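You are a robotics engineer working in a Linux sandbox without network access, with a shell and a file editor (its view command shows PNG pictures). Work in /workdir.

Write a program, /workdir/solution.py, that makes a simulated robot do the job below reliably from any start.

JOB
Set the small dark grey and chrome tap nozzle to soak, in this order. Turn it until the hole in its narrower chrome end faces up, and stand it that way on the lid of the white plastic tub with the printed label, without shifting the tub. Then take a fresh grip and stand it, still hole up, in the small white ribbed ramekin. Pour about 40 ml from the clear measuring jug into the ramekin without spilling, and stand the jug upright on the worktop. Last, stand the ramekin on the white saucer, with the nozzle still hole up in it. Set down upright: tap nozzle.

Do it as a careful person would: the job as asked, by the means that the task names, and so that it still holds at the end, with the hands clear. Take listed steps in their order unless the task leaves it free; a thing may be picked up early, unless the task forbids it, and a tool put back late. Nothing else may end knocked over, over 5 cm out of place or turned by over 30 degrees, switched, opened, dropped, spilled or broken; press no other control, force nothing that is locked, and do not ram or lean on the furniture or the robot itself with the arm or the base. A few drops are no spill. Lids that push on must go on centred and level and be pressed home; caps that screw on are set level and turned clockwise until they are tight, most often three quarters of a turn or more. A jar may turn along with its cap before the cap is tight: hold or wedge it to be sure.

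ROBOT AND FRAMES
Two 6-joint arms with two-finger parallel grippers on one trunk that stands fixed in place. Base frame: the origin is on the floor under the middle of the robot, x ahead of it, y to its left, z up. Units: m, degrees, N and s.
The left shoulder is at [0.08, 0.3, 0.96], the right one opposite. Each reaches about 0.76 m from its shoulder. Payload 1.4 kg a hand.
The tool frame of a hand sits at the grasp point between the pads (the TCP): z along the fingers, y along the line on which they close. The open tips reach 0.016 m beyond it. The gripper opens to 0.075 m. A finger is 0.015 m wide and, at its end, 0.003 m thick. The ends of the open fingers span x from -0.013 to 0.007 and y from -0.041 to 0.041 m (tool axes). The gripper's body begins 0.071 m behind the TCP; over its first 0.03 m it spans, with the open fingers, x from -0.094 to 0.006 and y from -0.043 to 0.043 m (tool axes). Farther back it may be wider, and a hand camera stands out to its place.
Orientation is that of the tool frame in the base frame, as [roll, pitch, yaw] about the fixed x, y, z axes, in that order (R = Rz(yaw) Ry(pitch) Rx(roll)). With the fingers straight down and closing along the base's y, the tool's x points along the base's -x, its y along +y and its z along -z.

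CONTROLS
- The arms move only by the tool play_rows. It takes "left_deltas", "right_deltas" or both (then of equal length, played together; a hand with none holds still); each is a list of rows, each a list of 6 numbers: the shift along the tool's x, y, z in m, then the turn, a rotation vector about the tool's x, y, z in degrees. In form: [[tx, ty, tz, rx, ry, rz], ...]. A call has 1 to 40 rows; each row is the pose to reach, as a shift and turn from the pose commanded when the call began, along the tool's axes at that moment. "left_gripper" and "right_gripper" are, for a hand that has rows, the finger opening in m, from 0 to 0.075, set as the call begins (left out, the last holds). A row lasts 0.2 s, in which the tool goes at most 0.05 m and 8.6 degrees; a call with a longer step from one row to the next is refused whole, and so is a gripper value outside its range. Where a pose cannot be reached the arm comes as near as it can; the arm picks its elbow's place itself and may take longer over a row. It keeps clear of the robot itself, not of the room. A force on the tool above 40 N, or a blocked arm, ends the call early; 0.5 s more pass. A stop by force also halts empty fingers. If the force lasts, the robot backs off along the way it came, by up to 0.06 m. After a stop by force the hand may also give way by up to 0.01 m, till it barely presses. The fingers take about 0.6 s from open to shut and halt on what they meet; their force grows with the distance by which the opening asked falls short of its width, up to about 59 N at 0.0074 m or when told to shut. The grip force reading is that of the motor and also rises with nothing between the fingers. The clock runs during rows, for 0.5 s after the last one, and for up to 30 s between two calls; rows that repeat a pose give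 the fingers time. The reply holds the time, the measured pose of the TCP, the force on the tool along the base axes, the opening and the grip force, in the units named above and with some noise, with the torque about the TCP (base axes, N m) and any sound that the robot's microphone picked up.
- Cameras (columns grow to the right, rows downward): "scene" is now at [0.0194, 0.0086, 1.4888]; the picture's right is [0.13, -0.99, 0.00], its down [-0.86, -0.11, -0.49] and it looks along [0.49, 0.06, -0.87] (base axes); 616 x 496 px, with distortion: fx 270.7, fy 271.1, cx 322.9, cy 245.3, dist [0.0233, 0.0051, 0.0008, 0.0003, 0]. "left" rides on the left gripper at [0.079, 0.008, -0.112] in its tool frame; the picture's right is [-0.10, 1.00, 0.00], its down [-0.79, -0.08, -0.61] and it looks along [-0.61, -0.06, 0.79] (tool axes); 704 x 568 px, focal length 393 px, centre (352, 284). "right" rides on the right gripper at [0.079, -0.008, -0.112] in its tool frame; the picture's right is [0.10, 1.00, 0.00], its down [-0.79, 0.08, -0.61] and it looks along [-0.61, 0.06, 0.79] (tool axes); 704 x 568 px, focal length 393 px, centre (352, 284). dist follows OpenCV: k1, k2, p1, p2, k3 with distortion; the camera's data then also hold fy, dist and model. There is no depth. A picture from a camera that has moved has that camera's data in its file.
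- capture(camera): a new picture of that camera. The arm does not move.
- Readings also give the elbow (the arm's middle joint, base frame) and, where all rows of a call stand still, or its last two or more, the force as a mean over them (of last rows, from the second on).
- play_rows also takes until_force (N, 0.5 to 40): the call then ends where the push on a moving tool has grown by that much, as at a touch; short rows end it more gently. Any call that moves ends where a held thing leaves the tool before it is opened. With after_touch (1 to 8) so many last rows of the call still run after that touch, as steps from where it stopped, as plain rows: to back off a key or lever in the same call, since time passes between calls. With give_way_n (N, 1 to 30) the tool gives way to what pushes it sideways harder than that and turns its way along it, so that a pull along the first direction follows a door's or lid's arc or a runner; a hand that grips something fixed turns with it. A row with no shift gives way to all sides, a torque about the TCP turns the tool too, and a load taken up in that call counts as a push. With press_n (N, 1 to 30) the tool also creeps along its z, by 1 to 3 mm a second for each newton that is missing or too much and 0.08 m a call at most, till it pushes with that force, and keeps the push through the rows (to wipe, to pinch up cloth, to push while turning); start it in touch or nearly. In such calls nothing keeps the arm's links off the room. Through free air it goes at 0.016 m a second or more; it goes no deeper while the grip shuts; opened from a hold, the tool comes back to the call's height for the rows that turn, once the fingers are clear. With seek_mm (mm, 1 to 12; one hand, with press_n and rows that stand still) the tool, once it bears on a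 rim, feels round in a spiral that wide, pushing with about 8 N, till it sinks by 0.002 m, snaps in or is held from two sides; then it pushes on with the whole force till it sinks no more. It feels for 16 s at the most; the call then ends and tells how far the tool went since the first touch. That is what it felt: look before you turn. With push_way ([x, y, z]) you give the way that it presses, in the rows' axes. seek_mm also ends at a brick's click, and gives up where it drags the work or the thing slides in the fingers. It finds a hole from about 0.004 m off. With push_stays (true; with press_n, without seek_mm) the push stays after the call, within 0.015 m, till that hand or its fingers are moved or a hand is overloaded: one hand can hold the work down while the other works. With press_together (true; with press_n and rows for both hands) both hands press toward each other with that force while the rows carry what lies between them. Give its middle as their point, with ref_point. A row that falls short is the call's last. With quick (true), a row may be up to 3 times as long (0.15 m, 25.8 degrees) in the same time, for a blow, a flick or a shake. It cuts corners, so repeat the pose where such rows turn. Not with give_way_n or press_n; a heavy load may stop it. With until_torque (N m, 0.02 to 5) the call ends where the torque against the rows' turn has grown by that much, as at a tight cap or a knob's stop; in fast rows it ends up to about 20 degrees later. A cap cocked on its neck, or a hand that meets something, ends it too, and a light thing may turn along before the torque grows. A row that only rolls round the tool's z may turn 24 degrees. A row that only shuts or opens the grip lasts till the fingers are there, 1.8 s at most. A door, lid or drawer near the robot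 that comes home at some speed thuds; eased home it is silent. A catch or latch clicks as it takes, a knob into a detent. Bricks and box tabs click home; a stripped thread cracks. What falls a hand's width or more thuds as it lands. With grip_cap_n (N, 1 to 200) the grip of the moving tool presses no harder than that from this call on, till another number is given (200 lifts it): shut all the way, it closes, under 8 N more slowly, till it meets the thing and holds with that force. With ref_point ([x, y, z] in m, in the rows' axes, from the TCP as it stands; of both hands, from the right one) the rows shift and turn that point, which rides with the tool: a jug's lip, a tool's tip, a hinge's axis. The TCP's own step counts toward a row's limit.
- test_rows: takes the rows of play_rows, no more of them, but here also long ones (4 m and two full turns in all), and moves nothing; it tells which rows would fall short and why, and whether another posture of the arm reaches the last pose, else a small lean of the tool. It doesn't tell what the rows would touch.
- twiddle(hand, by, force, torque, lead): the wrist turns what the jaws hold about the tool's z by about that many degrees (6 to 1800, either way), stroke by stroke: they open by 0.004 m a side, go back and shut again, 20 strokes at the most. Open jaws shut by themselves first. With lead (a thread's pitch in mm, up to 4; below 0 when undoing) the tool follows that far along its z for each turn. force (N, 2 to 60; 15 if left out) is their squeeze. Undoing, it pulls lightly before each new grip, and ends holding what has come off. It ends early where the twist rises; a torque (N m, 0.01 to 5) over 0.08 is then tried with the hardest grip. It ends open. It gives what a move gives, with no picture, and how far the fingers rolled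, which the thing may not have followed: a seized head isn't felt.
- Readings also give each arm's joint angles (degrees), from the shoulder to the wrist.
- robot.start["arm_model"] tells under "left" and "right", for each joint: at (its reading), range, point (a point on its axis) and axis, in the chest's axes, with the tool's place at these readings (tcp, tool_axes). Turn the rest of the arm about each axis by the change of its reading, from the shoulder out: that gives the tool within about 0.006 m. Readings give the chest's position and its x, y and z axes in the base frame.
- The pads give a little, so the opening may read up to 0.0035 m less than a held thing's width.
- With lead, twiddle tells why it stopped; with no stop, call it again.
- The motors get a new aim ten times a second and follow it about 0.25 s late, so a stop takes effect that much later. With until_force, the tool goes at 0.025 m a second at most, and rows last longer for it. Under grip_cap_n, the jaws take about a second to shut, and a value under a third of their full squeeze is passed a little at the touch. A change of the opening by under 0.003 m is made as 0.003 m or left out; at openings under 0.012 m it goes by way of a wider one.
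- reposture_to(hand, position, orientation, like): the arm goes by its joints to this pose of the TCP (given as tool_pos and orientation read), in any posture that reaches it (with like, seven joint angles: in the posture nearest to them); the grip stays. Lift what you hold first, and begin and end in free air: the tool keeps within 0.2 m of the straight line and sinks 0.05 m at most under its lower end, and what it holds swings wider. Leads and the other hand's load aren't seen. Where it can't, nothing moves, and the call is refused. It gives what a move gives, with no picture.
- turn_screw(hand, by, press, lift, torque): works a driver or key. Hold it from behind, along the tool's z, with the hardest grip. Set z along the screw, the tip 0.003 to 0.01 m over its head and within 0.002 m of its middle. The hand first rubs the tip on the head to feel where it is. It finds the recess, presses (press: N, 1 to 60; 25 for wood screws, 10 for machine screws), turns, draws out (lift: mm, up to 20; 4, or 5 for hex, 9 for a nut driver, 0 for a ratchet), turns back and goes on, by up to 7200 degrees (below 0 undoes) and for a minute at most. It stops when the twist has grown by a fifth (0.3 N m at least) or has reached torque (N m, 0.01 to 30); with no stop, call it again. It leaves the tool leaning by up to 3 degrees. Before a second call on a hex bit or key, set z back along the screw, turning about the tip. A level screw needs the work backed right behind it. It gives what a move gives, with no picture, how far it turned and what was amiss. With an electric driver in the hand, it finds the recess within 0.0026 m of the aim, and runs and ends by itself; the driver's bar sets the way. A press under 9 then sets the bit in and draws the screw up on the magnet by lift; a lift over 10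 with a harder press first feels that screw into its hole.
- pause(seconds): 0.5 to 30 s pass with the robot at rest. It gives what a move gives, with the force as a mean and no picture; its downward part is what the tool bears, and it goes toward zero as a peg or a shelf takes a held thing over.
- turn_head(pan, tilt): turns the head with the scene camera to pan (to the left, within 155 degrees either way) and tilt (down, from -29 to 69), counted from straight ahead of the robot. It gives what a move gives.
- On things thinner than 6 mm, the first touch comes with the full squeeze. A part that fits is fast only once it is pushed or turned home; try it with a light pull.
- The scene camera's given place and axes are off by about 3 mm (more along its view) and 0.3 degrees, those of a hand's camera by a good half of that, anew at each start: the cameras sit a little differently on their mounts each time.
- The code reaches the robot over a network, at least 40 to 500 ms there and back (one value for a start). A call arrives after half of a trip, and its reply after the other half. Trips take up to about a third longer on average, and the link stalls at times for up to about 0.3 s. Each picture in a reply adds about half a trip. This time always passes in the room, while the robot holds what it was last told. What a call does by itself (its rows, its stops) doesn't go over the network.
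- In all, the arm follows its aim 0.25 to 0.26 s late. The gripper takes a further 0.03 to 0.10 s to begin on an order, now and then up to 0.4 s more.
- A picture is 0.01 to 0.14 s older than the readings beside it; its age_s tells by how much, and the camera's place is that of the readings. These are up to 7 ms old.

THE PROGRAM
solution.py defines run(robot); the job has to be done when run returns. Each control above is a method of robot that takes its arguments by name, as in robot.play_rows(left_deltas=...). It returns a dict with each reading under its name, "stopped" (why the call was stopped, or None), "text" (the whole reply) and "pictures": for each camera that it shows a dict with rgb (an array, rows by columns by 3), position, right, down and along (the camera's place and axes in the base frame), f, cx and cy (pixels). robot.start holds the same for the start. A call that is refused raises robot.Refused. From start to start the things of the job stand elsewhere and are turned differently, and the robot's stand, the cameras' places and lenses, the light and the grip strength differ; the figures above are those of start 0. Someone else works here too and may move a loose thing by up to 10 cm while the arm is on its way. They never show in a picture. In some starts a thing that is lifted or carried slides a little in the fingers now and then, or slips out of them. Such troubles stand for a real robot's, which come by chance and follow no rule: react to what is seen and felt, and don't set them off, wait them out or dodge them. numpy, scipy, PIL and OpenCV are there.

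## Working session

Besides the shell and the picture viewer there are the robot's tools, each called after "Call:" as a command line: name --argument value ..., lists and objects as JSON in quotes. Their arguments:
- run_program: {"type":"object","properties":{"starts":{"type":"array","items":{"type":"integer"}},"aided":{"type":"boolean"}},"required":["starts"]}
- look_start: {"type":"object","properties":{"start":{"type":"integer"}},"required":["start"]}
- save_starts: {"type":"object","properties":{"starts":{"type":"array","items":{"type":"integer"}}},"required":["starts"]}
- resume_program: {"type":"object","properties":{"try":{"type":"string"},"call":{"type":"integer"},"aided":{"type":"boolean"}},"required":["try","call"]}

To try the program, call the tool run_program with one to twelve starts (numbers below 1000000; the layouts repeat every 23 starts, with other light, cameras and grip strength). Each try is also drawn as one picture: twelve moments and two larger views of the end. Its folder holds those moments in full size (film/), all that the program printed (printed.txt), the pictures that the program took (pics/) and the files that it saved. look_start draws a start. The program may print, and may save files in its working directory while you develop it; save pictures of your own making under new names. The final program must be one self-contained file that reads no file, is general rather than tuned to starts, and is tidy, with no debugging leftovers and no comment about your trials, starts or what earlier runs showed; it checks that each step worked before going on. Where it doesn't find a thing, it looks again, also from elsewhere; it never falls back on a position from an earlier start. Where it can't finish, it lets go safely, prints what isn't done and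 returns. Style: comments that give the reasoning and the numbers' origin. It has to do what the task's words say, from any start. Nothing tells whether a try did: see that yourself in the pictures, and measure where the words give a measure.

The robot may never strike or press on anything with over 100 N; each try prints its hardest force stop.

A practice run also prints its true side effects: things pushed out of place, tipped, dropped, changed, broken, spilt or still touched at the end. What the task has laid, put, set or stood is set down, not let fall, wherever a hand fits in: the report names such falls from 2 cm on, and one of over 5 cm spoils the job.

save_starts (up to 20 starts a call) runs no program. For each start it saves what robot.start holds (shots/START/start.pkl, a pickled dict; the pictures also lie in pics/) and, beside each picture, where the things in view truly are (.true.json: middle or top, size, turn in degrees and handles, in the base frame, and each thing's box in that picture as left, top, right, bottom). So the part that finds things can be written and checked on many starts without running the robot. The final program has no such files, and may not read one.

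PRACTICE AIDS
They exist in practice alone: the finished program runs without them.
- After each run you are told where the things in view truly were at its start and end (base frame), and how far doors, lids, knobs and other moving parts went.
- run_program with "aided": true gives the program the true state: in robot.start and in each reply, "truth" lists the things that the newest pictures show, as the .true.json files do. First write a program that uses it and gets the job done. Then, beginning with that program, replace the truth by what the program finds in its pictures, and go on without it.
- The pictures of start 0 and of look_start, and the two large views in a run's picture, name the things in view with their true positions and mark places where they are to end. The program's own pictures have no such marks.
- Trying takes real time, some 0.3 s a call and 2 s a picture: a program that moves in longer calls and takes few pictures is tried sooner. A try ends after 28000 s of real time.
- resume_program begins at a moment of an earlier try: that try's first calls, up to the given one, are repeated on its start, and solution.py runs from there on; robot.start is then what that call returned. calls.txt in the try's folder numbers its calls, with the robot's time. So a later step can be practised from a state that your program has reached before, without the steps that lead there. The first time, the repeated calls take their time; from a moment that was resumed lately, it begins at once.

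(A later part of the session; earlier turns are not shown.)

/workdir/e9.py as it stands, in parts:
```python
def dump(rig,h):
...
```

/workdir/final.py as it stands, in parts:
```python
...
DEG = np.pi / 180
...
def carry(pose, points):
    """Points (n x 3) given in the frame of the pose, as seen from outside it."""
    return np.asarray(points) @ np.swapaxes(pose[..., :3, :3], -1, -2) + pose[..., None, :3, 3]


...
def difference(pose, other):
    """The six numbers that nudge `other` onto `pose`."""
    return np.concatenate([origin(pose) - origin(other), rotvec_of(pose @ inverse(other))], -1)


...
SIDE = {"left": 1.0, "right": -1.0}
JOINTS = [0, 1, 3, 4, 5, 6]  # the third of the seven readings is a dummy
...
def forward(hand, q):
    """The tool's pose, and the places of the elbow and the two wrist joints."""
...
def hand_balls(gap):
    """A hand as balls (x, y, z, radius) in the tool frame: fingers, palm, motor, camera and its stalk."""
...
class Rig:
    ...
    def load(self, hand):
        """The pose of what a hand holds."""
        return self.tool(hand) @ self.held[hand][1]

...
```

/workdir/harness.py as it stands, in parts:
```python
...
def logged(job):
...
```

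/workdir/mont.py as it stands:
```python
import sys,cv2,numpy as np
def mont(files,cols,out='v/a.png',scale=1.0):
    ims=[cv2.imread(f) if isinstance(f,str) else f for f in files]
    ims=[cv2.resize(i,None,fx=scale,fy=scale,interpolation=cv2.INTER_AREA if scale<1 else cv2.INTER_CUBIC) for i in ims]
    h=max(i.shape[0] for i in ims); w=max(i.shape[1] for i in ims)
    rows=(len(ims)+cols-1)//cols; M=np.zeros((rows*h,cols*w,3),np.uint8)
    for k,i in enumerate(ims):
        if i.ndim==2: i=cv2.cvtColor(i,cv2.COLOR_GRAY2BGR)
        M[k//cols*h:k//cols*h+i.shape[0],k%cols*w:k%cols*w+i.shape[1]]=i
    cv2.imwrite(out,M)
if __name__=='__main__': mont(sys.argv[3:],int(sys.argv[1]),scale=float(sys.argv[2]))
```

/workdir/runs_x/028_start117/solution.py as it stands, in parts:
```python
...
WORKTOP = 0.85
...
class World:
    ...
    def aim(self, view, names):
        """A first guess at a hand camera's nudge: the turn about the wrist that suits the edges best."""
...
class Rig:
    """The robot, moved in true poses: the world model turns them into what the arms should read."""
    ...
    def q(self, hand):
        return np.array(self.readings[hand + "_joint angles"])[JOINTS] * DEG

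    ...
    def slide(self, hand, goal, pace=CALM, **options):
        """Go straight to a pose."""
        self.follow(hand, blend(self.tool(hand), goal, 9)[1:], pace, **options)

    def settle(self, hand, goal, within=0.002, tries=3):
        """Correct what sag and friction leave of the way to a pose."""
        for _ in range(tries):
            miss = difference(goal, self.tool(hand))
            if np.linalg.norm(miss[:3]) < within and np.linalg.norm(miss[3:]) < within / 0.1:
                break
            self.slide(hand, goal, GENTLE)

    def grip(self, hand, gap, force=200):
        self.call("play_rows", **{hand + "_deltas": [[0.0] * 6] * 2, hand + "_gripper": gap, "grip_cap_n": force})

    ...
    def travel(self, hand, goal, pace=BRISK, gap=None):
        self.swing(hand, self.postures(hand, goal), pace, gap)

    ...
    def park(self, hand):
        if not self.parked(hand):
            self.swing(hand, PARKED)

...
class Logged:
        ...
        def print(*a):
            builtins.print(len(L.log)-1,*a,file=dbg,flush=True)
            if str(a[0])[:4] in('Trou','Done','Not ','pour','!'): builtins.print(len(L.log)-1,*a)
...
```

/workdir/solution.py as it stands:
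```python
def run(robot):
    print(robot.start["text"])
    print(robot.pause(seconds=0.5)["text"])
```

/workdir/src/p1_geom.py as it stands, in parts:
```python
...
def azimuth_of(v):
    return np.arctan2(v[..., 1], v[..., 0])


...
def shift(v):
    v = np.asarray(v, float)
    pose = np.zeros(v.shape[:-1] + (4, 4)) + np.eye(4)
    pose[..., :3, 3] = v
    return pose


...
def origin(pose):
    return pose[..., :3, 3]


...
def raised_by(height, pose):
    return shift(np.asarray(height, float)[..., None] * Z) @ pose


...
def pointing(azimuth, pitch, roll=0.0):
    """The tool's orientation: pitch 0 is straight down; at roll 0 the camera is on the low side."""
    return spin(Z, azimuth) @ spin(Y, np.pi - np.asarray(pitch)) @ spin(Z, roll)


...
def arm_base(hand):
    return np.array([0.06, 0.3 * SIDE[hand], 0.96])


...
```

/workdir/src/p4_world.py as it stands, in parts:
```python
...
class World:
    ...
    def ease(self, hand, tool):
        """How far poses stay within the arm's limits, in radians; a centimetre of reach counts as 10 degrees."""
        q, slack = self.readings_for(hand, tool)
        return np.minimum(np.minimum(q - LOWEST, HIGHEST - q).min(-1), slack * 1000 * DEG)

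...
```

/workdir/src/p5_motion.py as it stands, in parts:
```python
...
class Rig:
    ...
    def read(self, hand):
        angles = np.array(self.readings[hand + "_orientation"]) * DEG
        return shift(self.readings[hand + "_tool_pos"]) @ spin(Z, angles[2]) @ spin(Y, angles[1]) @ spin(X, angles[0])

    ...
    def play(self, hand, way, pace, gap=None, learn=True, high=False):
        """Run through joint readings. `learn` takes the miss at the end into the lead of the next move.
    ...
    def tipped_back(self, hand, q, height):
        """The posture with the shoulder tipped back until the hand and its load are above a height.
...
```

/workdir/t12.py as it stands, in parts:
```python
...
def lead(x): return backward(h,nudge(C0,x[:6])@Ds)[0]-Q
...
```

View /workdir/v/a.png

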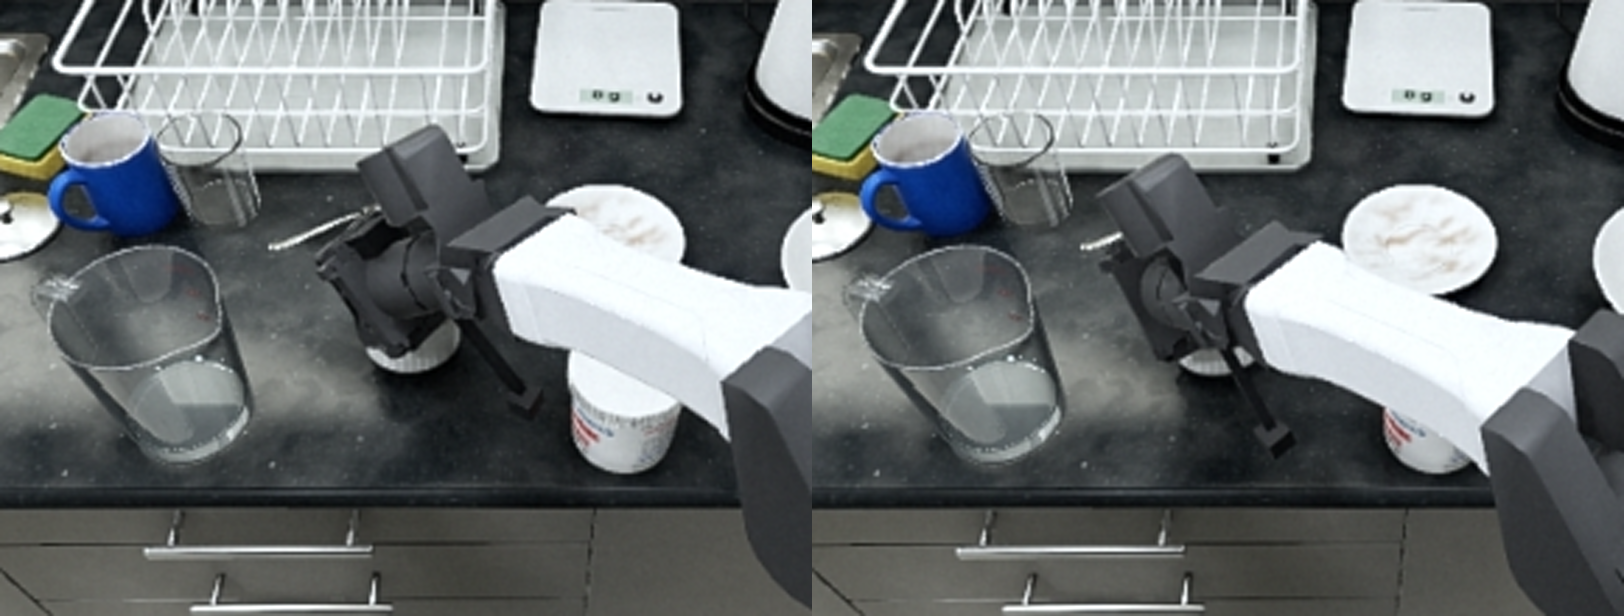

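Call:
resume_program --try "040_start165" --call 227

```text
start 165: the program ran to its end; ended at 522 s after 1 calls; force stops 0; side effects: ramekin is still touched; picture: runs/041_start165/film.png
truly, at the start (base frame, m): tap nozzle middle [0.555, -0.302, 0.876], turned 159.0 degrees; tub lid middle [0.443, -0.069, 0.936], turned -71.0 degrees; ramekin top [0.549, 0.118, 0.858], turned 86.0 degrees; measuring jug middle [0.474, 0.292, 0.922], turned -33.0 degrees; ramekin middle [0.549, 0.118, 0.873], turned 86.0 degrees; right worktop top [0.72, -0.15, 0.85], turned -90.0 degrees; used saucer top [0.655, -0.065, 0.856], turned 111.0 degrees; noodle bowl middle [0.55, -0.3, 0.892], turned -90.0 degrees; scouring paste tub middle [0.443, -0.069, 0.896], turned -71.0 degrees; teaspoon middle [0.685, 0.205, 0.857], turned -68.0 degrees; top drawer middle [0.674, 0.25, 0.734], slid to 0.0 (shut 0.0, open 0.575); left food cupboard door middle [0.429, -0.251, 0.486], turned to 0.0 degrees (shut 0.0, open 108.0); saucer middle [0.655, -0.065, 0.86], turned 111.0 degrees; tumbler middle [0.715, 0.325, 0.896], turned -90.0 degrees; mug middle [0.695, 0.42, 0.897], turned 145.0 degrees
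truly, at the end (base frame, m): tap nozzle middle [0.541, 0.119, 0.898], turned -55.0 degrees; tub lid middle [0.443, -0.069, 0.936], turned -71.0 degrees; ramekin top [0.537, 0.115, 0.87], turned 87.0 degrees; measuring jug middle [0.466, 0.311, 0.922], turned 68.0 degrees; ramekin middle [0.538, 0.115, 0.885], turned 87.0 degrees; right worktop top [0.72, -0.15, 0.85], turned -90.0 degrees; used saucer top [0.655, -0.065, 0.856], turned 111.0 degrees; teaspoon middle [0.685, 0.205, 0.857], turned -68.0 degrees; scouring paste tub middle [0.443, -0.069, 0.896], turned -71.0 degrees; saucer middle [0.655, -0.065, 0.86], turned 111.0 degrees; top drawer middle [0.674, 0.25, 0.734], slid to 0.0 (shut 0.0, open 0.575); tumbler middle [0.715, 0.325, 0.896], turned -90.0 degrees; mug middle [0.695, 0.42, 0.897], turned 145.0 degrees; second drawer middle [0.674, 0.25, 0.6], slid to 0.0 (shut 0.0, open 0.575); sink plug middle [0.688, 0.533, 0.865], turned -90.0 degrees; draining tray middle [0.928, 0.26, 0.856], turned -90.0 degrees
truly, parts that move: top drawer slides from 0 (shut) to 575 (open) mm: 0 at the start, 0 to 0 on the way, 0 at the end; left food cupboard door turns from 0 (shut) to 108 (open) degrees: 0 at the start, 0 to 0 on the way, 0 at the end; kettle switch turns from 0 (shut) to 14 (open) degrees: 0 at the start, 0 to 0 on the way, 0 at the end; kettle lid turns from 0 (shut) to 82 (open) degrees: -0 at the start, -0 to -0 on the way, -0 at the end; electric pot heat dial turns from 210 (shut) to 0 (open) degrees: 210 at the start, 210 to 210 on the way, 210 at the end; second drawer slides from 0 (shut) to 575 (open) mm: 0 at the start, 0 to 0 on the way, 0 at the end
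time: 520.5
left_tool_pos: [0.087, 0.5938, 1.1177]
left_orientation: [179.8, 35.1, -95.1]
left_force: [0.2, 0.4, 0.2]
left_ft_torque: [0.02, 0.0, 0.01]
left_finger_gap: 0.0746
left_gripper_force: 0.0
left_joint angles: [-84.6, -10.6, 0.0, 86.0, 69.6, 90.4, 0.3]
left_elbow: [0.0571, 0.2711, 1.219]
right_tool_pos: [0.5021, 0.158, 0.928]
right_orientation: [-174.6, 57.1, -118.5]
right_force: [-0.9, -0.8, -1.2]
right_ft_torque: [0.13, 0.02, 0.02]
right_finger_gap: 0.0093
right_gripper_force: 52.9
right_joint angles: [44.3, 46.6, 0.0, 67.6, 9.0, 81.0, -9.3]
right_elbow: [0.212, -0.1522, 1.141]
right joints allow a turn about the tool's z of: [130.0, -110.0]
chest position: [0.0001, 0.0001, 0.9599]
chest axes: [[1.0, 0.0, -0.0001], [0.0, 1.0, 0.0], [0.0001, 0.0, 1.0]]
head pan, tilt: [0.0, 51.9]
stops so far: 1
stopped in row 5 (right hand): the arm was blocked; the commanded pose is now the measured one
time: 521.8
left_tool_pos: [0.087, 0.5938, 1.1177]
left_orientation: [179.8, 35.1, -95.1]
left_force: [0.1, 0.1, -0.6]
left_mean force: [0.08, -0.13, 0.24]
left_ft_torque: [-0.03, 0.0, 0.0]
left_finger_gap: 0.0746
left_gripper_force: 0.0
left_joint angles: [-84.6, -10.6, 0.0, 86.0, 69.6, 90.4, 0.3]
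left_elbow: [0.0571, 0.2711, 1.219]
right_tool_pos: [0.5021, 0.158, 0.9278]
right_orientation: [-174.6, 57.1, -118.5]
right_force: [1.2, -0.8, -1.4]
right_mean force: [-0.26, -0.25, -1.32]
right_ft_torque: [0.08, 0.0, 0.03]
right_finger_gap: 0.0093
right_gripper_force: 52.9
right_joint angles: [44.3, 46.6, 0.0, 67.6, 9.0, 81.0, -9.3]
right_elbow: [0.212, -0.1522, 1.141]
chest position: [-0.0, 0.0001, 0.9599]
chest axes: [[1.0, 0.0, -0.0001], [0.0, 1.0, 0.0], [0.0001, 0.0, 1.0]]
head pan, tilt: [0.0, 51.9]
stops so far: 1
```

```bash
cd /workdir; cp final.py solution.py; cat dev.py | head -30; cat > t110.py <<'E'
from dev import *
import glob,pickle
rows=[]
for f in sorted(glob.glob('runs/03[3-9]*/log.pkl')):
    log=pickle.load(open(f,'rb'))[0]
    for i,(n,kw,r) in enumerate(log):
        if n!='play_rows' or not r.get('state'): continue
        st=pickle.loads(r['state'])
        for h in SIDE:
            if h+'_deltas' in kw:
                A=forward(h,st['aim'][h])[0]; q=np.array(r[h+'_joint angles'])[JOINTS]*DEG; M=forward(h,q)[0]
                d=difference(A,M)
                rows.append((np.linalg.norm(d[:3]),np.linalg.norm(d[3:])/DEG,f.split('/')[1],i,h,st['held'].get(h,[None])[0],r.get('stopped'),((st['aim'][h]-q)/DEG).round(1),len(kw[h+'_deltas'])))
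pickle.dump(rows,open('lead.pkl','wb'))
for r in rows:
    if r[6]: print(r)
print()
for name in (None,'nozzle','ramekin','jug'):
    rr=sorted([r for r in rows if r[5]==name and not r[6]],key=lambda r:-r[0])
    print(name,len(rr),np.percentile([r[0] for r in rr],[50,90,99,100]),np.percentile([r[1] for r in rr],[50,90,99,100]))
    for r in rr[:5]: print('  ',round(r[0],4),round(r[1],1),*r[2:])
E
PYTHONPATH=. python t110.py
```

```text
import glob,pickle,json,sys,time
for f in sorted(glob.glob('/workdir/src/p*.py')): exec(compile(open(f).read(),f,'exec'))
from mont import mont
np.set_printoptions(precision=4,suppress=True,linewidth=170)
def draw(im,uv,col=(0,255,0),s=1,off=(0,0),r=1):
    for u,v in np.reshape(uv,(-1,2))-off:
        if abs(u)<5000 and abs(v)<5000: cv2.circle(im,(int(round((u+.5)*s-.5)),int(round((v+.5)*s-.5))),r,col,-1)
def bgr(v,g=1): return (255*(v.rgb[...,::-1]/255.)**g).astype(np.uint8).copy()
def load(run): return pickle.load(open(f'/workdir/runs/{run}/log.pkl','rb'))
def tru(r,name):
    t=[x for x in r['truth'] if x['name']==name and (name=='used saucer' or 'centre' in x)]
    return t[0] if t else None
def crop(v,uv,half,size,g=1,pts=(),flip=True):
    c=np.round(uv).astype(int); im=cv2.copyMakeBorder(bgr(v,g),400,400,400,400,0); c=np.clip(c,-200,800); x,y=c-half
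    im=cv2.resize(im[y+400:y+400+2*half,x+400:x+400+2*half],(size,size),interpolation=cv2.INTER_CUBIC)
    for p,col in zip(pts,[(0,255,0),(0,0,255),(255,255,0),(255,0,255)]*3): draw(im,p,col,size/(2*half),(x,y))
    return im[::-1,::-1].copy() if flip and v.camera!='scene' else im
NAMES={'bowl':'noodle bowl','tub':'tub lid','ramekin':'ramekin','saucer':'used saucer','jug':'measuring jug','nozzle':'tap nozzle'}
def tpos(r,n):
    t=tru(r,NAMES[n]) or (tru(r,'saucer') if n=='saucer' else None)
    return None if t is None else np.array(t.get('centre') or t['top'])
def readq(r,h): return np.array(r[h+'_joint angles'])[JOINTS]*DEG
def mkworld(r):
    return World({h:inverse(forward(h,readq(r,h))[0])@View(h,r['pictures'][h]).given for h in SIDE})
def mkview(W,r,mask=True):
    h=list(r['pictures'])[0]; v=View(h,r['pictures'][h])
    if h!='scene':
        v.q=readq(r,h); v.gap=r[h+'_finger_gap']
        if mask:
            for p in hand_parts(v.gap): v.free&=1-v.cover(p,5,W.mount(h))Traceback (most recent call last):
  File "/workdir/t110.py", line 1, in <module>
    from dev import *
  File "/workdir/dev.py", line 2, in <module>
    for f in sorted(glob.glob('/workdir/src/p*.py')): exec(compile(open(f).read(),f,'exec'))
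                                                      ~~~~^^^^^^^^^^^^^^^^^^^^^^^^^^^^^^^^^^
  File "/workdir/src/p1_geom.py", line 14, in <module>
    import cv2
ModuleNotFoundError: No module named 'cv2'
```

```bash
cd /workdir; python t110.py
```

```text
(np.float64(0.09225943827063739), np.float64(0.6341505819340062), '037_start136', 225, 'right', 'ramekin', 'stopped in row 9 (right hand): the held thing left the tool; the commanded pose is now the measured one', array([ -9.4,  12.2, -19.1,   0.1,  -3. , -10.6]), 18)
(np.float64(0.22892635029440758), np.float64(73.95830878315796), '038_start146', 37, 'right', 'nozzle', 'stopped in row 8 (right hand): the held thing left the tool; the commanded pose is now the measured one', array([ 55.6, -17.7,  20.3, -11.3,  78. ,   5. ]), 40)
(np.float64(0.07862979453418106), np.float64(5.148557324537039), '039_start151', 72, 'right', 'nozzle', 'stopped in row 16 (right hand): the held thing left the tool; the commanded pose is now the measured one', array([ 2.7, 11.5, -6.7,  0.3,  1.5,  1.4]), 25)

None 2815 [0.0037 0.0077 0.0153 0.2405] [  0.5402   1.0208   2.957  117.2684]
   0.2405 117.3 038_start139 246 left None None [ -4.9  82.5 -57.1  25.6 -45.2 -85.3] 40
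   0.0663 12.5 036_start136 172 left None None [-0.9 -5.9 -5.2 -1.5 -0.3  0.2] 19
   0.0648 13.3 035_start136 339 left None None [ 0.2  2.4  2.   8.7 -0.5 -0.5] 30
   0.0637 13.0 036_start136 166 left None None [-0.   2.4  2.1  8.2 -0.7 -0.5] 30
   0.0585 11.2 035_start136 345 left None None [-0.8 -5.2 -4.5 -1.1 -3.1  0.4] 19
nozzle 603 [0.0046 0.0115 0.0145 0.0293] [1.0173 1.7427 2.1964 2.7423]
   0.0293 2.7 035_start137 77 right nozzle None [-0.3  2.1  1.8 -2.5 -2.6  0.8] 7
   0.0172 2.0 038_start143 74 right nozzle None [-0.2 -1.  -0.9 -0.1 -0.6  0.2] 3
   0.0163 2.3 036_start131 144 right nozzle None [ 0.2 -1.1 -0.9 -0.2  0.3  0.4] 9
   0.0154 2.2 038_start142 77 right nozzle None [ 0.3 -1.4  0.5 -1.2  0.6  0.4] 5
   0.0147 2.1 039_start151 173 right nozzle None [ 0.2 -1.4  0.4 -0.9 -0.3 -0.4] 5
ramekin 353 [0.0281 0.0437 0.0521 0.0544] [4.7248 6.416  7.3453 7.5724]
   0.0544 7.6 038_start141 231 right ramekin None [-0.2 -2.5 -1.7 -3.3 -0.1 -0.8] 5
   0.0528 7.3 036_start131 363 right ramekin None [-0.1 -2.5 -1.5 -3.1 -0.1 -0.7] 5
   0.0522 6.8 037_start132 319 right ramekin None [-0.1 -2.9 -0.7 -3.5  0.6 -0.9] 3
   0.0522 7.4 036_start131 362 right ramekin None [-0.1 -2.9 -0.8 -3.5 -0.  -0.9] 3
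   0.052 7.0 039_start154 246 right ramekin None [ 0.  -2.3 -2.2 -2.4  0.5 -0.7] 10
jug 1214 [0.0309 0.042  0.05   0.0544] [5.9924 7.2547 8.1818 8.416 ]
   0.0544 7.9 036_start128 227 left jug None [-0.4 -2.4 -2.  -3.4 -0.2 -0.9] 5
   0.0533 7.9 036_start128 228 left jug None [-0.4 -2.4 -1.9 -3.5 -0.1 -0.7] 1
   0.051 8.1 036_start128 224 left jug None [ 0.1 -2.4 -1.1 -4.4  0.6 -1.7] 21
   0.0509 8.2 036_start128 266 left jug None [-0.2 -2.5 -0.8 -4.9  0.4 -2.6] 7
   0.0507 8.2 036_start128 236 left jug None [ 0.2 -2.6 -0.8 -4.8  0.6 -1.6] 1
```

```bash
cd /workdir; grep -l blocked runs/*/printed.txt runs/*/dbg.txt 2>/dev/null; grep -n "WEIGHTS" src/*.py | head; cat > t111.py <<'E'
from dev import *
import glob,pickle,re
for f in sorted(glob.glob('runs/*/log.pkl')):
    try: log=pickle.load(open(f,'rb'))
    except Exception as e: continue
    if isinstance(log,tuple): log=log[0]
    for i,e in enumerate(log):
        try: n,kw,r=e
        except Exception: break
        if isinstance(r,dict) and r.get('stopped') and 'block' in r['stopped']:
            print(f,i,r['stopped'][:50],{k:(len(v) if isinstance(v,list) else v) for k,v in kw.items()},r['left_force'],r['right_force'])
E
python t111.py; python - <<'E'
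import pickle,numpy as np
rows=pickle.load(open('/workdir/lead.pkl','rb'))
for name in ('ramekin','jug'):
    best={}
    for r in rows:
        if r[5]==name and not r[6]: best[r[2]]=max(best.get(r[2],0),r[0])
    print(name,sorted(np.round(np.array(list(best.values()))*1e3).astype(int).tolist()))
    print([ (k,round(v*1e3)) for k,v in best.items() if k[-3:] in('119','142')])
E
```

```text
runs/040_start165/printed.txt
runs/041_start165/printed.txt
src/p3_shapes.py:118:WEIGHTS = {"nozzle": (0.5, 0.025), "ramekin": (2.0, 0.02), "jug": (3.0, 0.045)}
src/p5_motion.py:114:        heights = origin(forward(hand, nearby)[0] @ hold @ shift(WEIGHTS[name][1] * Z))[..., 2]
src/p5_motion.py:118:        return WEIGHTS[self.held[hand][0]][0] * self.give(hand, q) if hand in self.held else 0 * q
src/p5_motion.py:298:        self.world.loosen((hand, "joints"), FLEX * WEIGHTS[name][0])
src/p5_motion.py:333:        self.world.loosen((hand, "joints"), FLEX * WEIGHTS[name][0])
ramekin [26, 27, 27, 32, 33, 36, 37, 39, 41, 42, 42, 43, 43, 44, 44, 44, 45, 46, 47, 48, 48, 48, 48, 49, 50, 52, 52, 53, 54]
[('038_start142', 42)]
jug [35, 36, 38, 39, 39, 39, 40, 40, 40, 40, 40, 41, 41, 41, 42, 43, 44, 44, 44, 45, 45, 45, 46, 46, 47, 49, 49, 49, 54]
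[('038_start142', 43)]
```

```bash
cd /workdir; grep -n "def pointing" -A8 src/p1_geom.py; cat > e60.py <<'E'
def job(L):
    rig=Rig(L); h='right'
    top=shift([0.47,0.11,WORKTOP+0.03])@pointing(azimuth_of(np.array([0.47,0.11,0])-arm_base(h)),20*DEG)
    rig.park('left')
    rig.grip(h,0.0)
    rig.travel(h,raised_by(0.12,top)); rig.slide(h,top); rig.settle(h,top)
    def press(step,n,calls):
        base=forward(h,rig.aim[h])[0]; down=base[:3,:3].T@-Z; gone=0
        for c in range(calls):
            r=L.play_rows(right_deltas=[[*(down*step*(k+1)),0,0,0] for k in range(n)]); rig.readings.update(r)
            if r['stopped']:
                row=int(r['stopped'].split()[3]); gone+=row*step
                print('!',step,n,'call',c,r['stopped'][:60],'trail',((origin(base)-gone*Z-r['right_tool_pos'])*1e3).round(1),'z',r['right_tool_pos'][2],r['right_force']); break
            gone+=n*step
            if c%2: print('!    ',((origin(base)-gone*Z-r['right_tool_pos'])*1e3).round(1),r['right_force'])
        else: print('! no stop',gone); L.play_rows(right_deltas=[[*(-down*gone*(k+1)/10),0,0,0] for k in range(10)]); rig.readings.update(L.last); return
        rig.aim[h]=rig.q(h); rig.slide(h,top); rig.settle(h,top)
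    press(.004,30,1); press(.002,40,2); press(.001,40,3); press(.005,1,22); press(.002,4,14); press(.012,10,1)
run=logged(job)
E
cat src/p*.py harness.py e60.py > solution.py
```

```text
118:def pointing(azimuth, pitch, roll=0.0):
119-    """The tool's orientation: pitch 0 is straight down; at roll 0 the camera is on the low side."""
120-    return spin(Z, azimuth) @ spin(Y, np.pi - np.asarray(pitch)) @ spin(Z, roll)
121-
122-
123-# ---------------------------------------------------------------- kinematics
124-# Sizes as robot.start["arm_model"] gives them with the arm stretched out ahead.
125-# The left arm is the mirror image of the right one, so a sign tells them apart.
126-
```

Call:
run_program --starts '[165]'

```text
start 165: the program ran to its end; ended at 7 s after 2 calls; force stops 0; side effects: none; picture: runs/042_start165/film.png
truly, at the start (base frame, m): tap nozzle middle [0.555, -0.302, 0.876], turned 159.0 degrees; tub lid middle [0.443, -0.069, 0.936], turned -71.0 degrees; ramekin top [0.549, 0.118, 0.858], turned 86.0 degrees; measuring jug middle [0.474, 0.292, 0.922], turned -33.0 degrees; ramekin middle [0.549, 0.118, 0.873], turned 86.0 degrees; right worktop top [0.72, -0.15, 0.85], turned -90.0 degrees; used saucer top [0.655, -0.065, 0.856], turned 111.0 degrees; noodle bowl middle [0.55, -0.3, 0.892], turned -90.0 degrees; scouring paste tub middle [0.443, -0.069, 0.896], turned -71.0 degrees; teaspoon middle [0.685, 0.205, 0.857], turned -68.0 degrees; top drawer middle [0.674, 0.25, 0.734], slid to 0.0 (shut 0.0, open 0.575); left food cupboard door middle [0.429, -0.251, 0.486], turned to 0.0 degrees (shut 0.0, open 108.0); saucer middle [0.655, -0.065, 0.86], turned 111.0 degrees; tumbler middle [0.715, 0.325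, 0.896], turned -90.0 degrees; mug middle [0.695, 0.42, 0.897], turned 145.0 degrees
truly, at the end (base frame, m): tap nozzle middle [0.555, -0.302, 0.876], turned 159.0 degrees; tub lid middle [0.443, -0.069, 0.936], turned -71.0 degrees; ramekin top [0.549, 0.118, 0.858], turned 86.0 degrees; measuring jug middle [0.471, 0.337, 0.922], turned -87.0 degrees; ramekin middle [0.549, 0.118, 0.873], turned 86.0 degrees; right worktop top [0.72, -0.15, 0.85], turned -90.0 degrees; used saucer top [0.655, -0.065, 0.856], turned 111.0 degrees; noodle bowl middle [0.55, -0.3, 0.892], turned -90.0 degrees; scouring paste tub middle [0.443, -0.069, 0.896], turned -71.0 degrees; left food cupboard door middle [0.429, -0.251, 0.486], turned to 0.0 degrees (shut 0.0, open 108.0); saucer middle [0.655, -0.065, 0.86], turned 111.0 degrees
truly, parts that move: top drawer slides from 0 (shut) to 575 (open) mm: 0 at the start, 0 to 0 on the way, 0 at the end; left food cupboard door turns from 0 (shut) to 108 (open) degrees: 0 at the start, 0 to 0 on the way, 0 at the end
Traceback (most recent call last):
  File "solution.py", line 2294, in run
    try: job(L)
         ~~~^^^
  File "solution.py", line 2319, in job
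    rig.travel(h,raised_by(0.12,top)); rig.slide(h,top); rig.settle(h,top)
    ~~~~~~~~~~^^^^^^^^^^^^^^^^^^^^^^^
  File "solution.py", line 1231, in travel
    self.swing(hand, self.postures(hand, goal), pace, gap)
                     ~~~~~~~~~~~~~^^^^^^^^^^^^
  File "solution.py", line 1134, in postures
    raise Trouble(f"the {hand} arm can't reach where it has to")
<run_path>.Trouble: the right arm can't reach where it has to
```

```bash
cd /workdir; grep -n "def prepare" -A48 src/p*.py | cut -d- -f3- | cut -c1-130
```

```text
src/p6_nozzle.py:73:def prepare(rig):
    """Clear the head's view, find the vessels, and learn how each camera sits."""
    for hand in SIDE:
        rig.play(hand, np.linspace(rig.q(hand), rig.tipped_back(hand, rig.q(hand), ALOFT), 9), BRISK, OPEN)
        rig.park(hand)
    survey(rig, ["bowl", "saucer", "tub", "ramekin"])  # the large ones first: they could pass for a small one
    for hand in SIDE:
        rig.world.see_fingers(View(hand, rig.call("capture", camera=hand)["pictures"][hand]), rig.gap(hand))
    orient(rig, "left")
    sight_jug(rig, "left")


def orient(rig, hand):
    """Learn an arm's errors from a wide view: among several things, one that was moved can't mislead."""
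    world = rig.world
    slot = world.slot[hand, "joints"]
    for distance in (0.38, 0.44, 0.34):
        if world.covariance[slot[3], slot[3]] < (1.5 * DEG) ** 2:
            return
        names = ["tub", "saucer", "bowl" if hand == "right" else "ramekin"]
        world.see(rig.look(hand, np.mean([world.where(name) for name in names], 0), distance, 30 * DEG))


def step_aside(rig, hand, view, name):
    """Shift the hand to where its camera sees a thing past the fingers and their load. Tells whether it could."""
    offsets = 0.04 * np.stack(grid(range(-4, 5), range(-4, 5), range(3)), -1)
    lengths = np.linalg.norm(offsets, axis=1)
    shown = rig.world.shown(view, name, shift(offsets) @ view.pose)
    ways = shift(offsets[:, None] * np.linspace(0, 1, 7)[:, None]) @ rig.tool(hand)
    comfort = rig.comfort(hand, ways, rig.gap(hand), 0.03, load=rig.held.get(hand))
    able = (comfort >= np.minimum(comfort[:, :1] - 0.03, 0.6)).all(-1) & (lengths > 0.05) & (shown > 0)
    if DEBUG: k = np.argmax(np.where(able, np.minimum(shown, 0.7) - 2 * lengths, -np.inf)); print('   aside', offsets[k], shown[k]
    if able.any():
        rig.follow(hand, ways[np.argmax(np.where(able, np.minimum(shown, 0.7) - 2 * lengths, -np.inf))])
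    return able.any()


def in_place(rig, hand, name, steps=2):
    """Check that nobody has moved a thing that the hand is about to touch.

    The hand looks, then the head. If neither sees it there, the hand steps aside, as it may hide it.
    """
    world = rig.world
    before, way, verdicts = world.where(name), [], []

    def look(camera):
        view = rig.view(camera)
        seen = world.see(view, name)
        if seen.get(name) is False and "fallen" in world.features(name):  # its glint tells more than its edges
```

View /workdir/runs/042_start165/film.png

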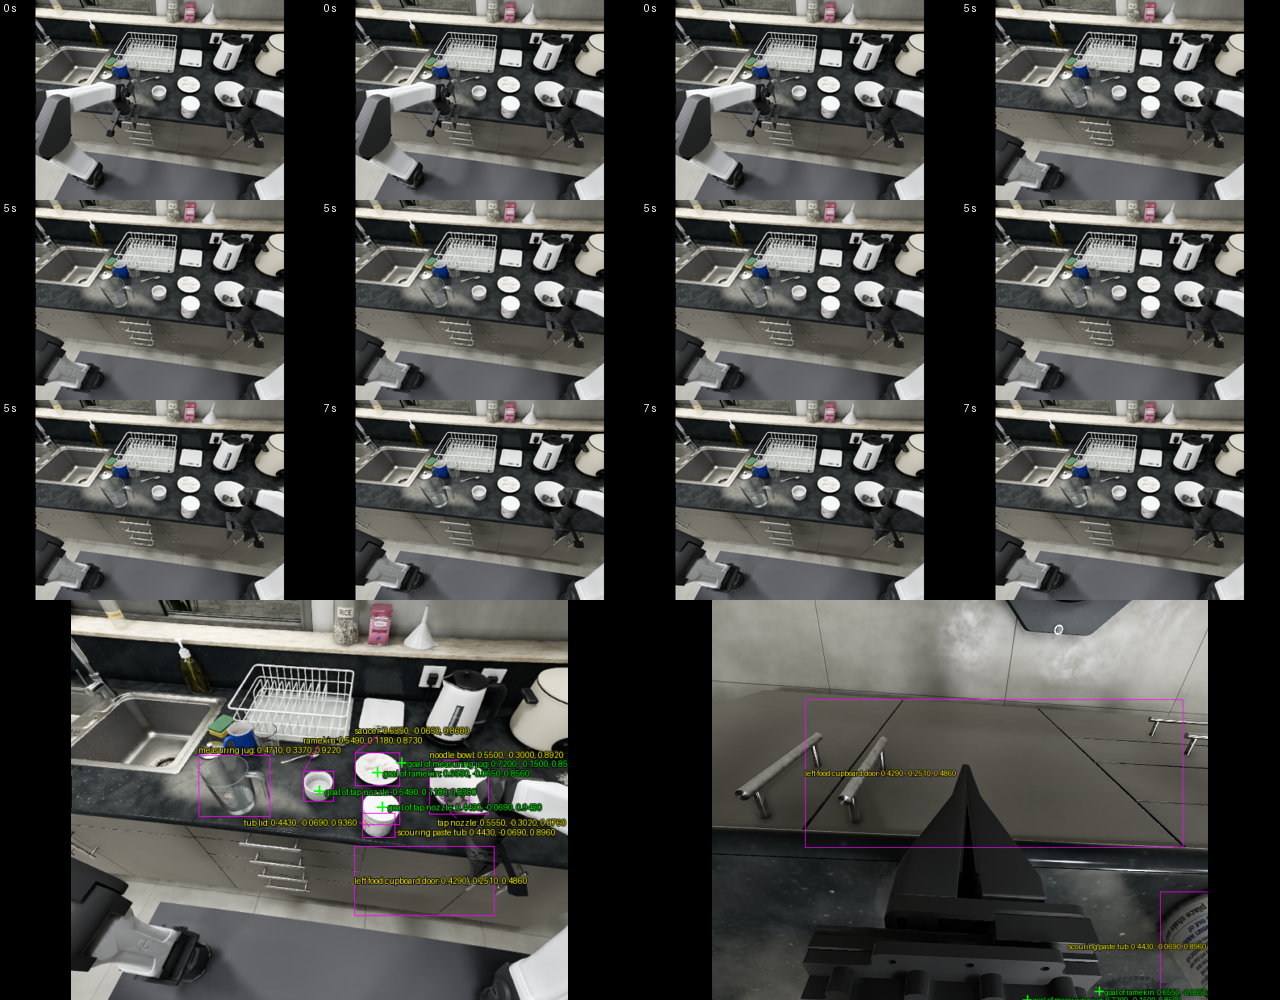

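```bash
cd /workdir; python - <<'E'
s=open('e60.py').read()
s=s.replace("    rig.park('left')\n","    for hand in SIDE:\n        rig.play(hand, np.linspace(rig.q(hand), rig.tipped_back(hand, rig.q(hand), ALOFT), 9), BRISK, OPEN)\n    rig.park('left')\n")
s=s.replace("20*DEG","40*DEG").replace("raised_by(0.12,top)","raised_by(0.08,top)").replace("0.47,0.11","0.47,0.06")
open('e60.py','w').write(s)
exec(open('dev.py').read())
W=World({h:np.eye(4) for h in SIDE})
for p in (20,30,40,50):
    top=shift([0.47,0.06,WORKTOP+0.03])@pointing(azimuth_of(np.array([0.47,0.06,0])-arm_base('right')),p*DEG)
    print(p,W.ease('right',np.stack([raised_by(z,top) for z in (-.12,0,.08)]))/DEG, (carry(top,hand_balls(0.)[:,:3])[:,2]-hand_balls(0.)[:,3]).min(), origin(top@shift([0.079,0,-0.112])))
E
```

```text
20 [ 29.7433   5.4713 -25.0749] 0.8625707770641458 [ 0.3854 -0.0143  0.9582]
30 [61.6676 47.9562 16.5334] 0.862643593539449 [ 0.3765 -0.0221  0.9375]
40 [67.0437 68.9618 52.4503] 0.8632437756422906 [ 0.3704 -0.0274  0.915 ]
50 [66.908  77.7696 72.279 ] 0.8643530871431825 [ 0.3674 -0.0301  0.8915]
```

```bash
cd /workdir; sed -i 's/40\*DEG/32*DEG/; s/0.47,0.06/0.455,0.13/g' e60.py; cat src/p*.py harness.py e60.py > solution.py
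```

```text
(no output)
```

Call:
run_program --starts '[165]'

```text
start 165: the program ran to its end; ended at 13 s after 4 calls; force stops 0; side effects: none; picture: runs/043_start165/film.png
truly, at the start (base frame, m): tap nozzle middle [0.555, -0.302, 0.876], turned 159.0 degrees; tub lid middle [0.443, -0.069, 0.936], turned -71.0 degrees; ramekin top [0.549, 0.118, 0.858], turned 86.0 degrees; measuring jug middle [0.474, 0.292, 0.922], turned -33.0 degrees; ramekin middle [0.549, 0.118, 0.873], turned 86.0 degrees; right worktop top [0.72, -0.15, 0.85], turned -90.0 degrees; used saucer top [0.655, -0.065, 0.856], turned 111.0 degrees; noodle bowl middle [0.55, -0.3, 0.892], turned -90.0 degrees; scouring paste tub middle [0.443, -0.069, 0.896], turned -71.0 degrees; teaspoon middle [0.685, 0.205, 0.857], turned -68.0 degrees; top drawer middle [0.674, 0.25, 0.734], slid to 0.0 (shut 0.0, open 0.575); left food cupboard door middle [0.429, -0.251, 0.486], turned to 0.0 degrees (shut 0.0, open 108.0); saucer middle [0.655, -0.065, 0.86], turned 111.0 degrees; tumbler middle [0.715, 0.325, 0.896], turned -90.0 degrees; mug middle [0.695, 0.42, 0.897], turned 145.0 degrees
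truly, at the end (base frame, m): tap nozzle middle [0.555, -0.302, 0.876], turned 159.0 degrees; tub lid middle [0.443, -0.069, 0.936], turned -71.0 degrees; ramekin top [0.549, 0.118, 0.858], turned 86.0 degrees; measuring jug middle [0.474, 0.292, 0.922], turned -33.0 degrees; ramekin middle [0.549, 0.118, 0.873], turned 86.0 degrees; right worktop top [0.72, -0.15, 0.85], turned -90.0 degrees; used saucer top [0.655, -0.065, 0.856], turned 111.0 degrees; noodle bowl middle [0.55, -0.3, 0.892], turned -90.0 degrees; scouring paste tub middle [0.443, -0.069, 0.896], turned -71.0 degrees
truly, parts that move: top drawer slides from 0 (shut) to 575 (open) mm: 0 at the start, 0 to 0 on the way, 0 at the end; left food cupboard door turns from 0 (shut) to 108 (open) degrees: 0 at the start, 0 to 0 on the way, 0 at the end
Traceback (most recent call last):
  File "solution.py", line 2294, in run
    try: job(L)
         ~~~^^^
  File "solution.py", line 2321, in job
    rig.travel(h,raised_by(0.08,top)); rig.slide(h,top); rig.settle(h,top)
    ~~~~~~~~~~^^^^^^^^^^^^^^^^^^^^^^^
  File "solution.py", line 1231, in travel
    self.swing(hand, self.postures(hand, goal), pace, gap)
                     ~~~~~~~~~~~~~^^^^^^^^^^^^
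  File "solution.py", line 1134, in postures
    raise Trouble(f"the {hand} arm can't reach where it has to")
<run_path>.Trouble: the right arm can't reach where it has to
```

```bash
cd /workdir; sed -i 's/32\*DEG/38*DEG/' e60.py; python - <<'E'
exec(open('dev.py').read())
W=World({h:np.eye(4) for h in SIDE})
for p in (32,38,42):
    top=shift([0.455,0.13,WORKTOP+0.03])@pointing(azimuth_of(np.array([0.455,0.13,0])-arm_base('right')),p*DEG)
    print(p,W.ease('right',np.stack([raised_by(z,top) for z in (-.12,0,.08)]))/DEG, origin(top@shift([0.079,0,-0.112])))
E
cat src/p*.py harness.py e60.py > solution.py
```

```text
32 [41.6032 20.07   -9.2322] [0.3695 0.037  0.9331]
38 [58.5073 45.4177 16.3347] [0.3662 0.0334 0.9196]
42 [60.6367 62.0313 33.3439] [0.3646 0.0316 0.9104]
```

Call:
run_program --starts '[165]'

```text
start 165: the program ran to its end; ended at 147 s after 67 calls; force stops 0; side effects: none; picture: runs/044_start165/film.png
truly, at the start (base frame, m): tap nozzle middle [0.555, -0.302, 0.876], turned 159.0 degrees; tub lid middle [0.443, -0.069, 0.936], turned -71.0 degrees; ramekin top [0.549, 0.118, 0.858], turned 86.0 degrees; measuring jug middle [0.474, 0.292, 0.922], turned -33.0 degrees; ramekin middle [0.549, 0.118, 0.873], turned 86.0 degrees; right worktop top [0.72, -0.15, 0.85], turned -90.0 degrees; used saucer top [0.655, -0.065, 0.856], turned 111.0 degrees; noodle bowl middle [0.55, -0.3, 0.892], turned -90.0 degrees; scouring paste tub middle [0.443, -0.069, 0.896], turned -71.0 degrees; teaspoon middle [0.685, 0.205, 0.857], turned -68.0 degrees; top drawer middle [0.674, 0.25, 0.734], slid to 0.0 (shut 0.0, open 0.575); left food cupboard door middle [0.429, -0.251, 0.486], turned to 0.0 degrees (shut 0.0, open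 108.0); saucer middle [0.655, -0.065, 0.86], turned 111.0 degrees; tumbler middle [0.715, 0.325, 0.896], turned -90.0 degrees; mug middle [0.695, 0.42, 0.897], turned 145.0 degrees
truly, at the end (base frame, m): tap nozzle middle [0.555, -0.302, 0.876], turned 159.0 degrees; tub lid middle [0.443, -0.069, 0.936], turned -71.0 degrees; ramekin top [0.549, 0.118, 0.858], turned 86.0 degrees; measuring jug middle [0.474, 0.292, 0.922], turned -33.0 degrees; ramekin middle [0.549, 0.118, 0.873], turned 86.0 degrees; right worktop top [0.72, -0.15, 0.85], turned -90.0 degrees; used saucer top [0.655, -0.065, 0.856], turned 111.0 degrees; scouring paste tub middle [0.443, -0.069, 0.896], turned -71.0 degrees; teaspoon middle [0.685, 0.205, 0.857], turned -68.0 degrees; saucer middle [0.655, -0.065, 0.86], turned 111.0 degrees; top drawer middle [0.674, 0.25, 0.734], slid to 0.0 (shut 0.0, open 0.575); tumbler middle [0.715, 0.325, 0.896], turned -90.0 degrees; second drawer middle [0.674, 0.25, 0.6], slid to 0.0 (shut 0.0, open 0.575); mug middle [0.695, 0.42, 0.897], turned 145.0 degrees; noodle bowl middle [0.55, -0.3, 0.892], turned -90.0 degrees
truly, parts that move: top drawer slides from 0 (shut) to 575 (open) mm: 0 at the start, 0 to 0 on the way, 0 at the end; left food cupboard door turns from 0 (shut) to 108 (open) degrees: 0 at the start, 0 to 0 on the way, 0 at the end; second drawer slides from 0 (shut) to 575 (open) mm: 0 at the start, 0 to 0 on the way, 0 at the end
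10 ! 0.004 30 call 0 stopped in row 24 (right hand): the arm was blocked (hand on trail [   9.5   11.1 -118.7] z 0.8842 [2.3, 1.1, 2.6]
15 ! 0.002 40 call 0 stopped in row 39 (right hand): the arm was blocked (hand on trail [  -3.6   -1.1 -105.5] z 0.8847 [0.3, 0.7, 4.6]
21 ! 0.001 40 call 1 stopped in row 39 (right hand): the arm was blocked (hand on trail [ -16.6  -20.7 -114.8] z 0.8853 [-0.2, -1.0, 3.4]
43 ! 0.005 1 call 17 stopped in row 1 (right hand): the arm was blocked (hand on  trail [ -24.9  -31.5 -121.9] z 0.8857 [-2.0, -2.2, 1.4]
58 ! 0.002 4 call 10 stopped in row 4 (right hand): the arm was blocked (hand on  trail [ -27.8  -39.2 -124.4] z 0.8857 [-1.3, -1.9, 2.4]
63 ! 0.012 10 call 0 stopped in row 9 (right hand): the arm was blocked (hand on  trail [ -33.4  -47.8 -161. ] z 0.8851 [-4.1, -4.3, 2.4]
```

```bash
cd /workdir; cat runs/044_start165/dbg.txt | cut -c1-150; python - <<'E'
exec(open('dev.py').read())
log=load('044_start165')[0]
for i,(n,kw,r) in enumerate(log):
    if i<24 or r.get('stopped'):
        st=pickle.loads(r['state']) if r.get('state') else None
        print(i,n,{k:len(v) for k,v in kw.items() if 'delt' in k},r.get('right_tool_pos'),st and origin(forward('right',st['aim']['right'])[0]),r.get('right_force'),r.get('stopped'))
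E
```

```text
10 ! 0.004 30 call 0 stopped in row 24 (right hand): the arm was blocked (hand on trail [   9.5   11.1 -118.7] z 0.8842 [2.3, 1.1, 2.6]
15 ! 0.002 40 call 0 stopped in row 39 (right hand): the arm was blocked (hand on trail [  -3.6   -1.1 -105.5] z 0.8847 [0.3, 0.7, 4.6]
21 ! 0.001 40 call 1 stopped in row 39 (right hand): the arm was blocked (hand on trail [ -16.6  -20.7 -114.8] z 0.8853 [-0.2, -1.0, 3.4]
27 !     [-24.7 -32.2 -39.3] [3.9, 5.0, 9.9]
29 !     [-25.1 -31.5 -48.6] [1.6, 3.2, 11.4]
31 !     [-24.7 -32.  -57.4] [1.6, 2.0, 14.9]
33 !     [-24.7 -32.  -67. ] [-0.2, -1.0, 17.9]
35 !     [-24.6 -32.1 -75.9] [-4.1, -4.0, 19.3]
37 !     [-24.7 -32.1 -85.1] [-4.8, -4.1, 22.8]
39 !     [-24.1 -33.  -94.1] [-5.2, -6.2, 25.4]
41 !     [ -24.3  -32.7 -101.7] [-8.1, -7.2, 27.9]
43 ! 0.005 1 call 17 stopped in row 1 (right hand): the arm was blocked (hand on  trail [ -24.9  -31.5 -121.9] z 0.8857 [-2.0, -2.2, 1.4]
49 !     [-27.5 -38.9 -48.8] [3.1, 4.3, 10.6]
51 !     [-27.6 -39.2 -63.7] [0.6, 0.5, 15.0]
53 !     [-27.6 -39.2 -78.3] [-2.0, 0.2, 19.1]
55 !     [-27.6 -39.3 -93. ] [-4.4, -3.8, 23.7]
57 !     [ -27.2  -39.5 -105.2] [-6.3, -6.2, 26.6]
58 ! 0.002 4 call 10 stopped in row 4 (right hand): the arm was blocked (hand on  trail [ -27.8  -39.2 -124.4] z 0.8857 [-1.3, -1.9, 2.4]
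63 ! 0.012 10 call 0 stopped in row 9 (right hand): the arm was blocked (hand on  trail [ -33.4  -47.8 -161. ] z 0.8851 [-4.1, -4.3, 2.4]
0 start {} [0.3065, -0.2996, 0.8844] None [0.2, -0.6, 1.0] None
1 play_rows {'left_deltas': 12} [0.3065, -0.2994, 0.8844] [ 0.3064 -0.2995  0.8843] [-0.1, -0.6, 0.1] None
2 play_rows {'right_deltas': 11} [0.2894, -0.2988, 1.0717] [ 0.2912 -0.2991  1.0715] [2.3, 0.8, 1.6] None
3 play_rows {'left_deltas': 19} [0.2894, -0.2989, 1.0716] [ 0.2912 -0.2991  1.0715] [2.2, 1.5, 1.6] None
4 play_rows {'right_deltas': 2} [0.2901, -0.2985, 1.0725] [ 0.2912 -0.2991  1.0715] [0.0, 1.4, 2.4] None
5 play_rows {'right_deltas': 21} [0.457, 0.1325, 0.9632] [0.4552 0.1333 0.9558] [-3.3, -4.9, -1.4] None
6 play_rows {'right_deltas': 11} [0.4516, 0.1272, 0.8843] [0.4516 0.1277 0.8687] [4.8, 5.9, 6.8] None
7 play_rows {'right_deltas': 3} [0.4514, 0.1276, 0.8841] [0.4535 0.1294 0.8662] [3.3, 2.0, 8.0] None
8 play_rows {'right_deltas': 3} [0.4515, 0.1271, 0.8834] [0.4552 0.131  0.8636] [-2.4, -3.8, 6.3] None
9 play_rows {'right_deltas': 3} [0.453, 0.126, 0.8833] [0.457  0.1326 0.8615] [-6.3, -6.1, 6.8] None
10 play_rows {'right_deltas': 30} [0.4475, 0.1215, 0.8842] [0.457  0.1326 0.8615] [2.3, 1.1, 2.6] stopped in row 24 (right hand): the arm was blocked (hand on something outside); the commanded pose is now the measured one
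11 play_rows {'right_deltas': 5} [0.4585, 0.1342, 0.8831] [0.4588 0.1357 0.8635] [-11.3, -11.0, 8.0] None
12 play_rows {'right_deltas': 8} [0.4587, 0.1339, 0.8847] [0.4558 0.1321 0.8717] [2.6, 2.9, 10.1] None
13 play_rows {'right_deltas': 7} [0.4583, 0.1341, 0.8833] [0.4542 0.1308 0.8589] [-8.1, -8.8, 8.5] None
14 play_rows {'right_deltas': 3} [0.4584, 0.1342, 0.8831] [0.4524 0.1281 0.8572] [-5.0, -6.7, 9.3] None
15 play_rows {'right_deltas': 40} [0.456, 0.1292, 0.8847] [0.4524 0.1281 0.8572] [0.3, 0.7, 4.6] stopped in row 39 (right hand): the arm was blocked (hand on something outside); the commanded pose is now the measured one
16 play_rows {'right_deltas': 5} [0.4597, 0.1364, 0.8832] [0.4504 0.1253 0.8555] [-7.9, -8.9, 7.5] None
17 play_rows {'right_deltas': 9} [0.4597, 0.1362, 0.8851] [0.4495 0.1233 0.869 ] [3.4, 3.0, 7.1] None
18 play_rows {'right_deltas': 7} [0.4598, 0.1355, 0.8843] [0.4439 0.1165 0.861 ] [-2.7, -3.2, 5.3] None
19 play_rows {'right_deltas': 8} [0.46, 0.1356, 0.883] [0.442  0.1137 0.8495] [-5.1, -5.7, 7.1] None
20 play_rows {'right_deltas': 40} [0.4603, 0.136, 0.88] [0.442  0.1137 0.8495] [-2.6, -3.0, 20.5] None
21 play_rows {'right_deltas': 40} [0.4586, 0.1344, 0.8853] [0.442  0.1137 0.8495] [-0.2, -1.0, 3.4] stopped in row 39 (right hand): the arm was blocked (hand on something outside); the commanded pose is now the measured one
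22 play_rows {'right_deltas': 8} [0.458, 0.1345, 0.8832] [0.4386 0.1105 0.8481] [-0.3, 0.2, 6.5] None
23 play_rows {'right_deltas': 7} [0.4566, 0.1347, 0.884] [0.4358 0.1071 0.8564] [1.7, 1.5, 4.7] None
43 play_rows {'right_deltas': 1} [0.4573, 0.1338, 0.8857] [0.4324 0.1023 0.8538] [-2.0, -2.2, 1.4] stopped in row 1 (right hand): the arm was blocked (hand on something outside); the commanded pose is now the measured one
58 play_rows {'right_deltas': 4} [0.4574, 0.1328, 0.8857] [0.4296 0.0936 0.8493] [-1.3, -1.9, 2.4] stopped in row 4 (right hand): the arm was blocked (hand on something outside); the commanded pose is now the measured one
63 play_rows {'right_deltas': 10} [0.4577, 0.1333, 0.8851] [0.4243 0.0855 0.8321] [-4.1, -4.3, 2.4] stopped in row 9 (right hand): the arm was blocked (hand on something outside); the commanded pose is now the measured one
```

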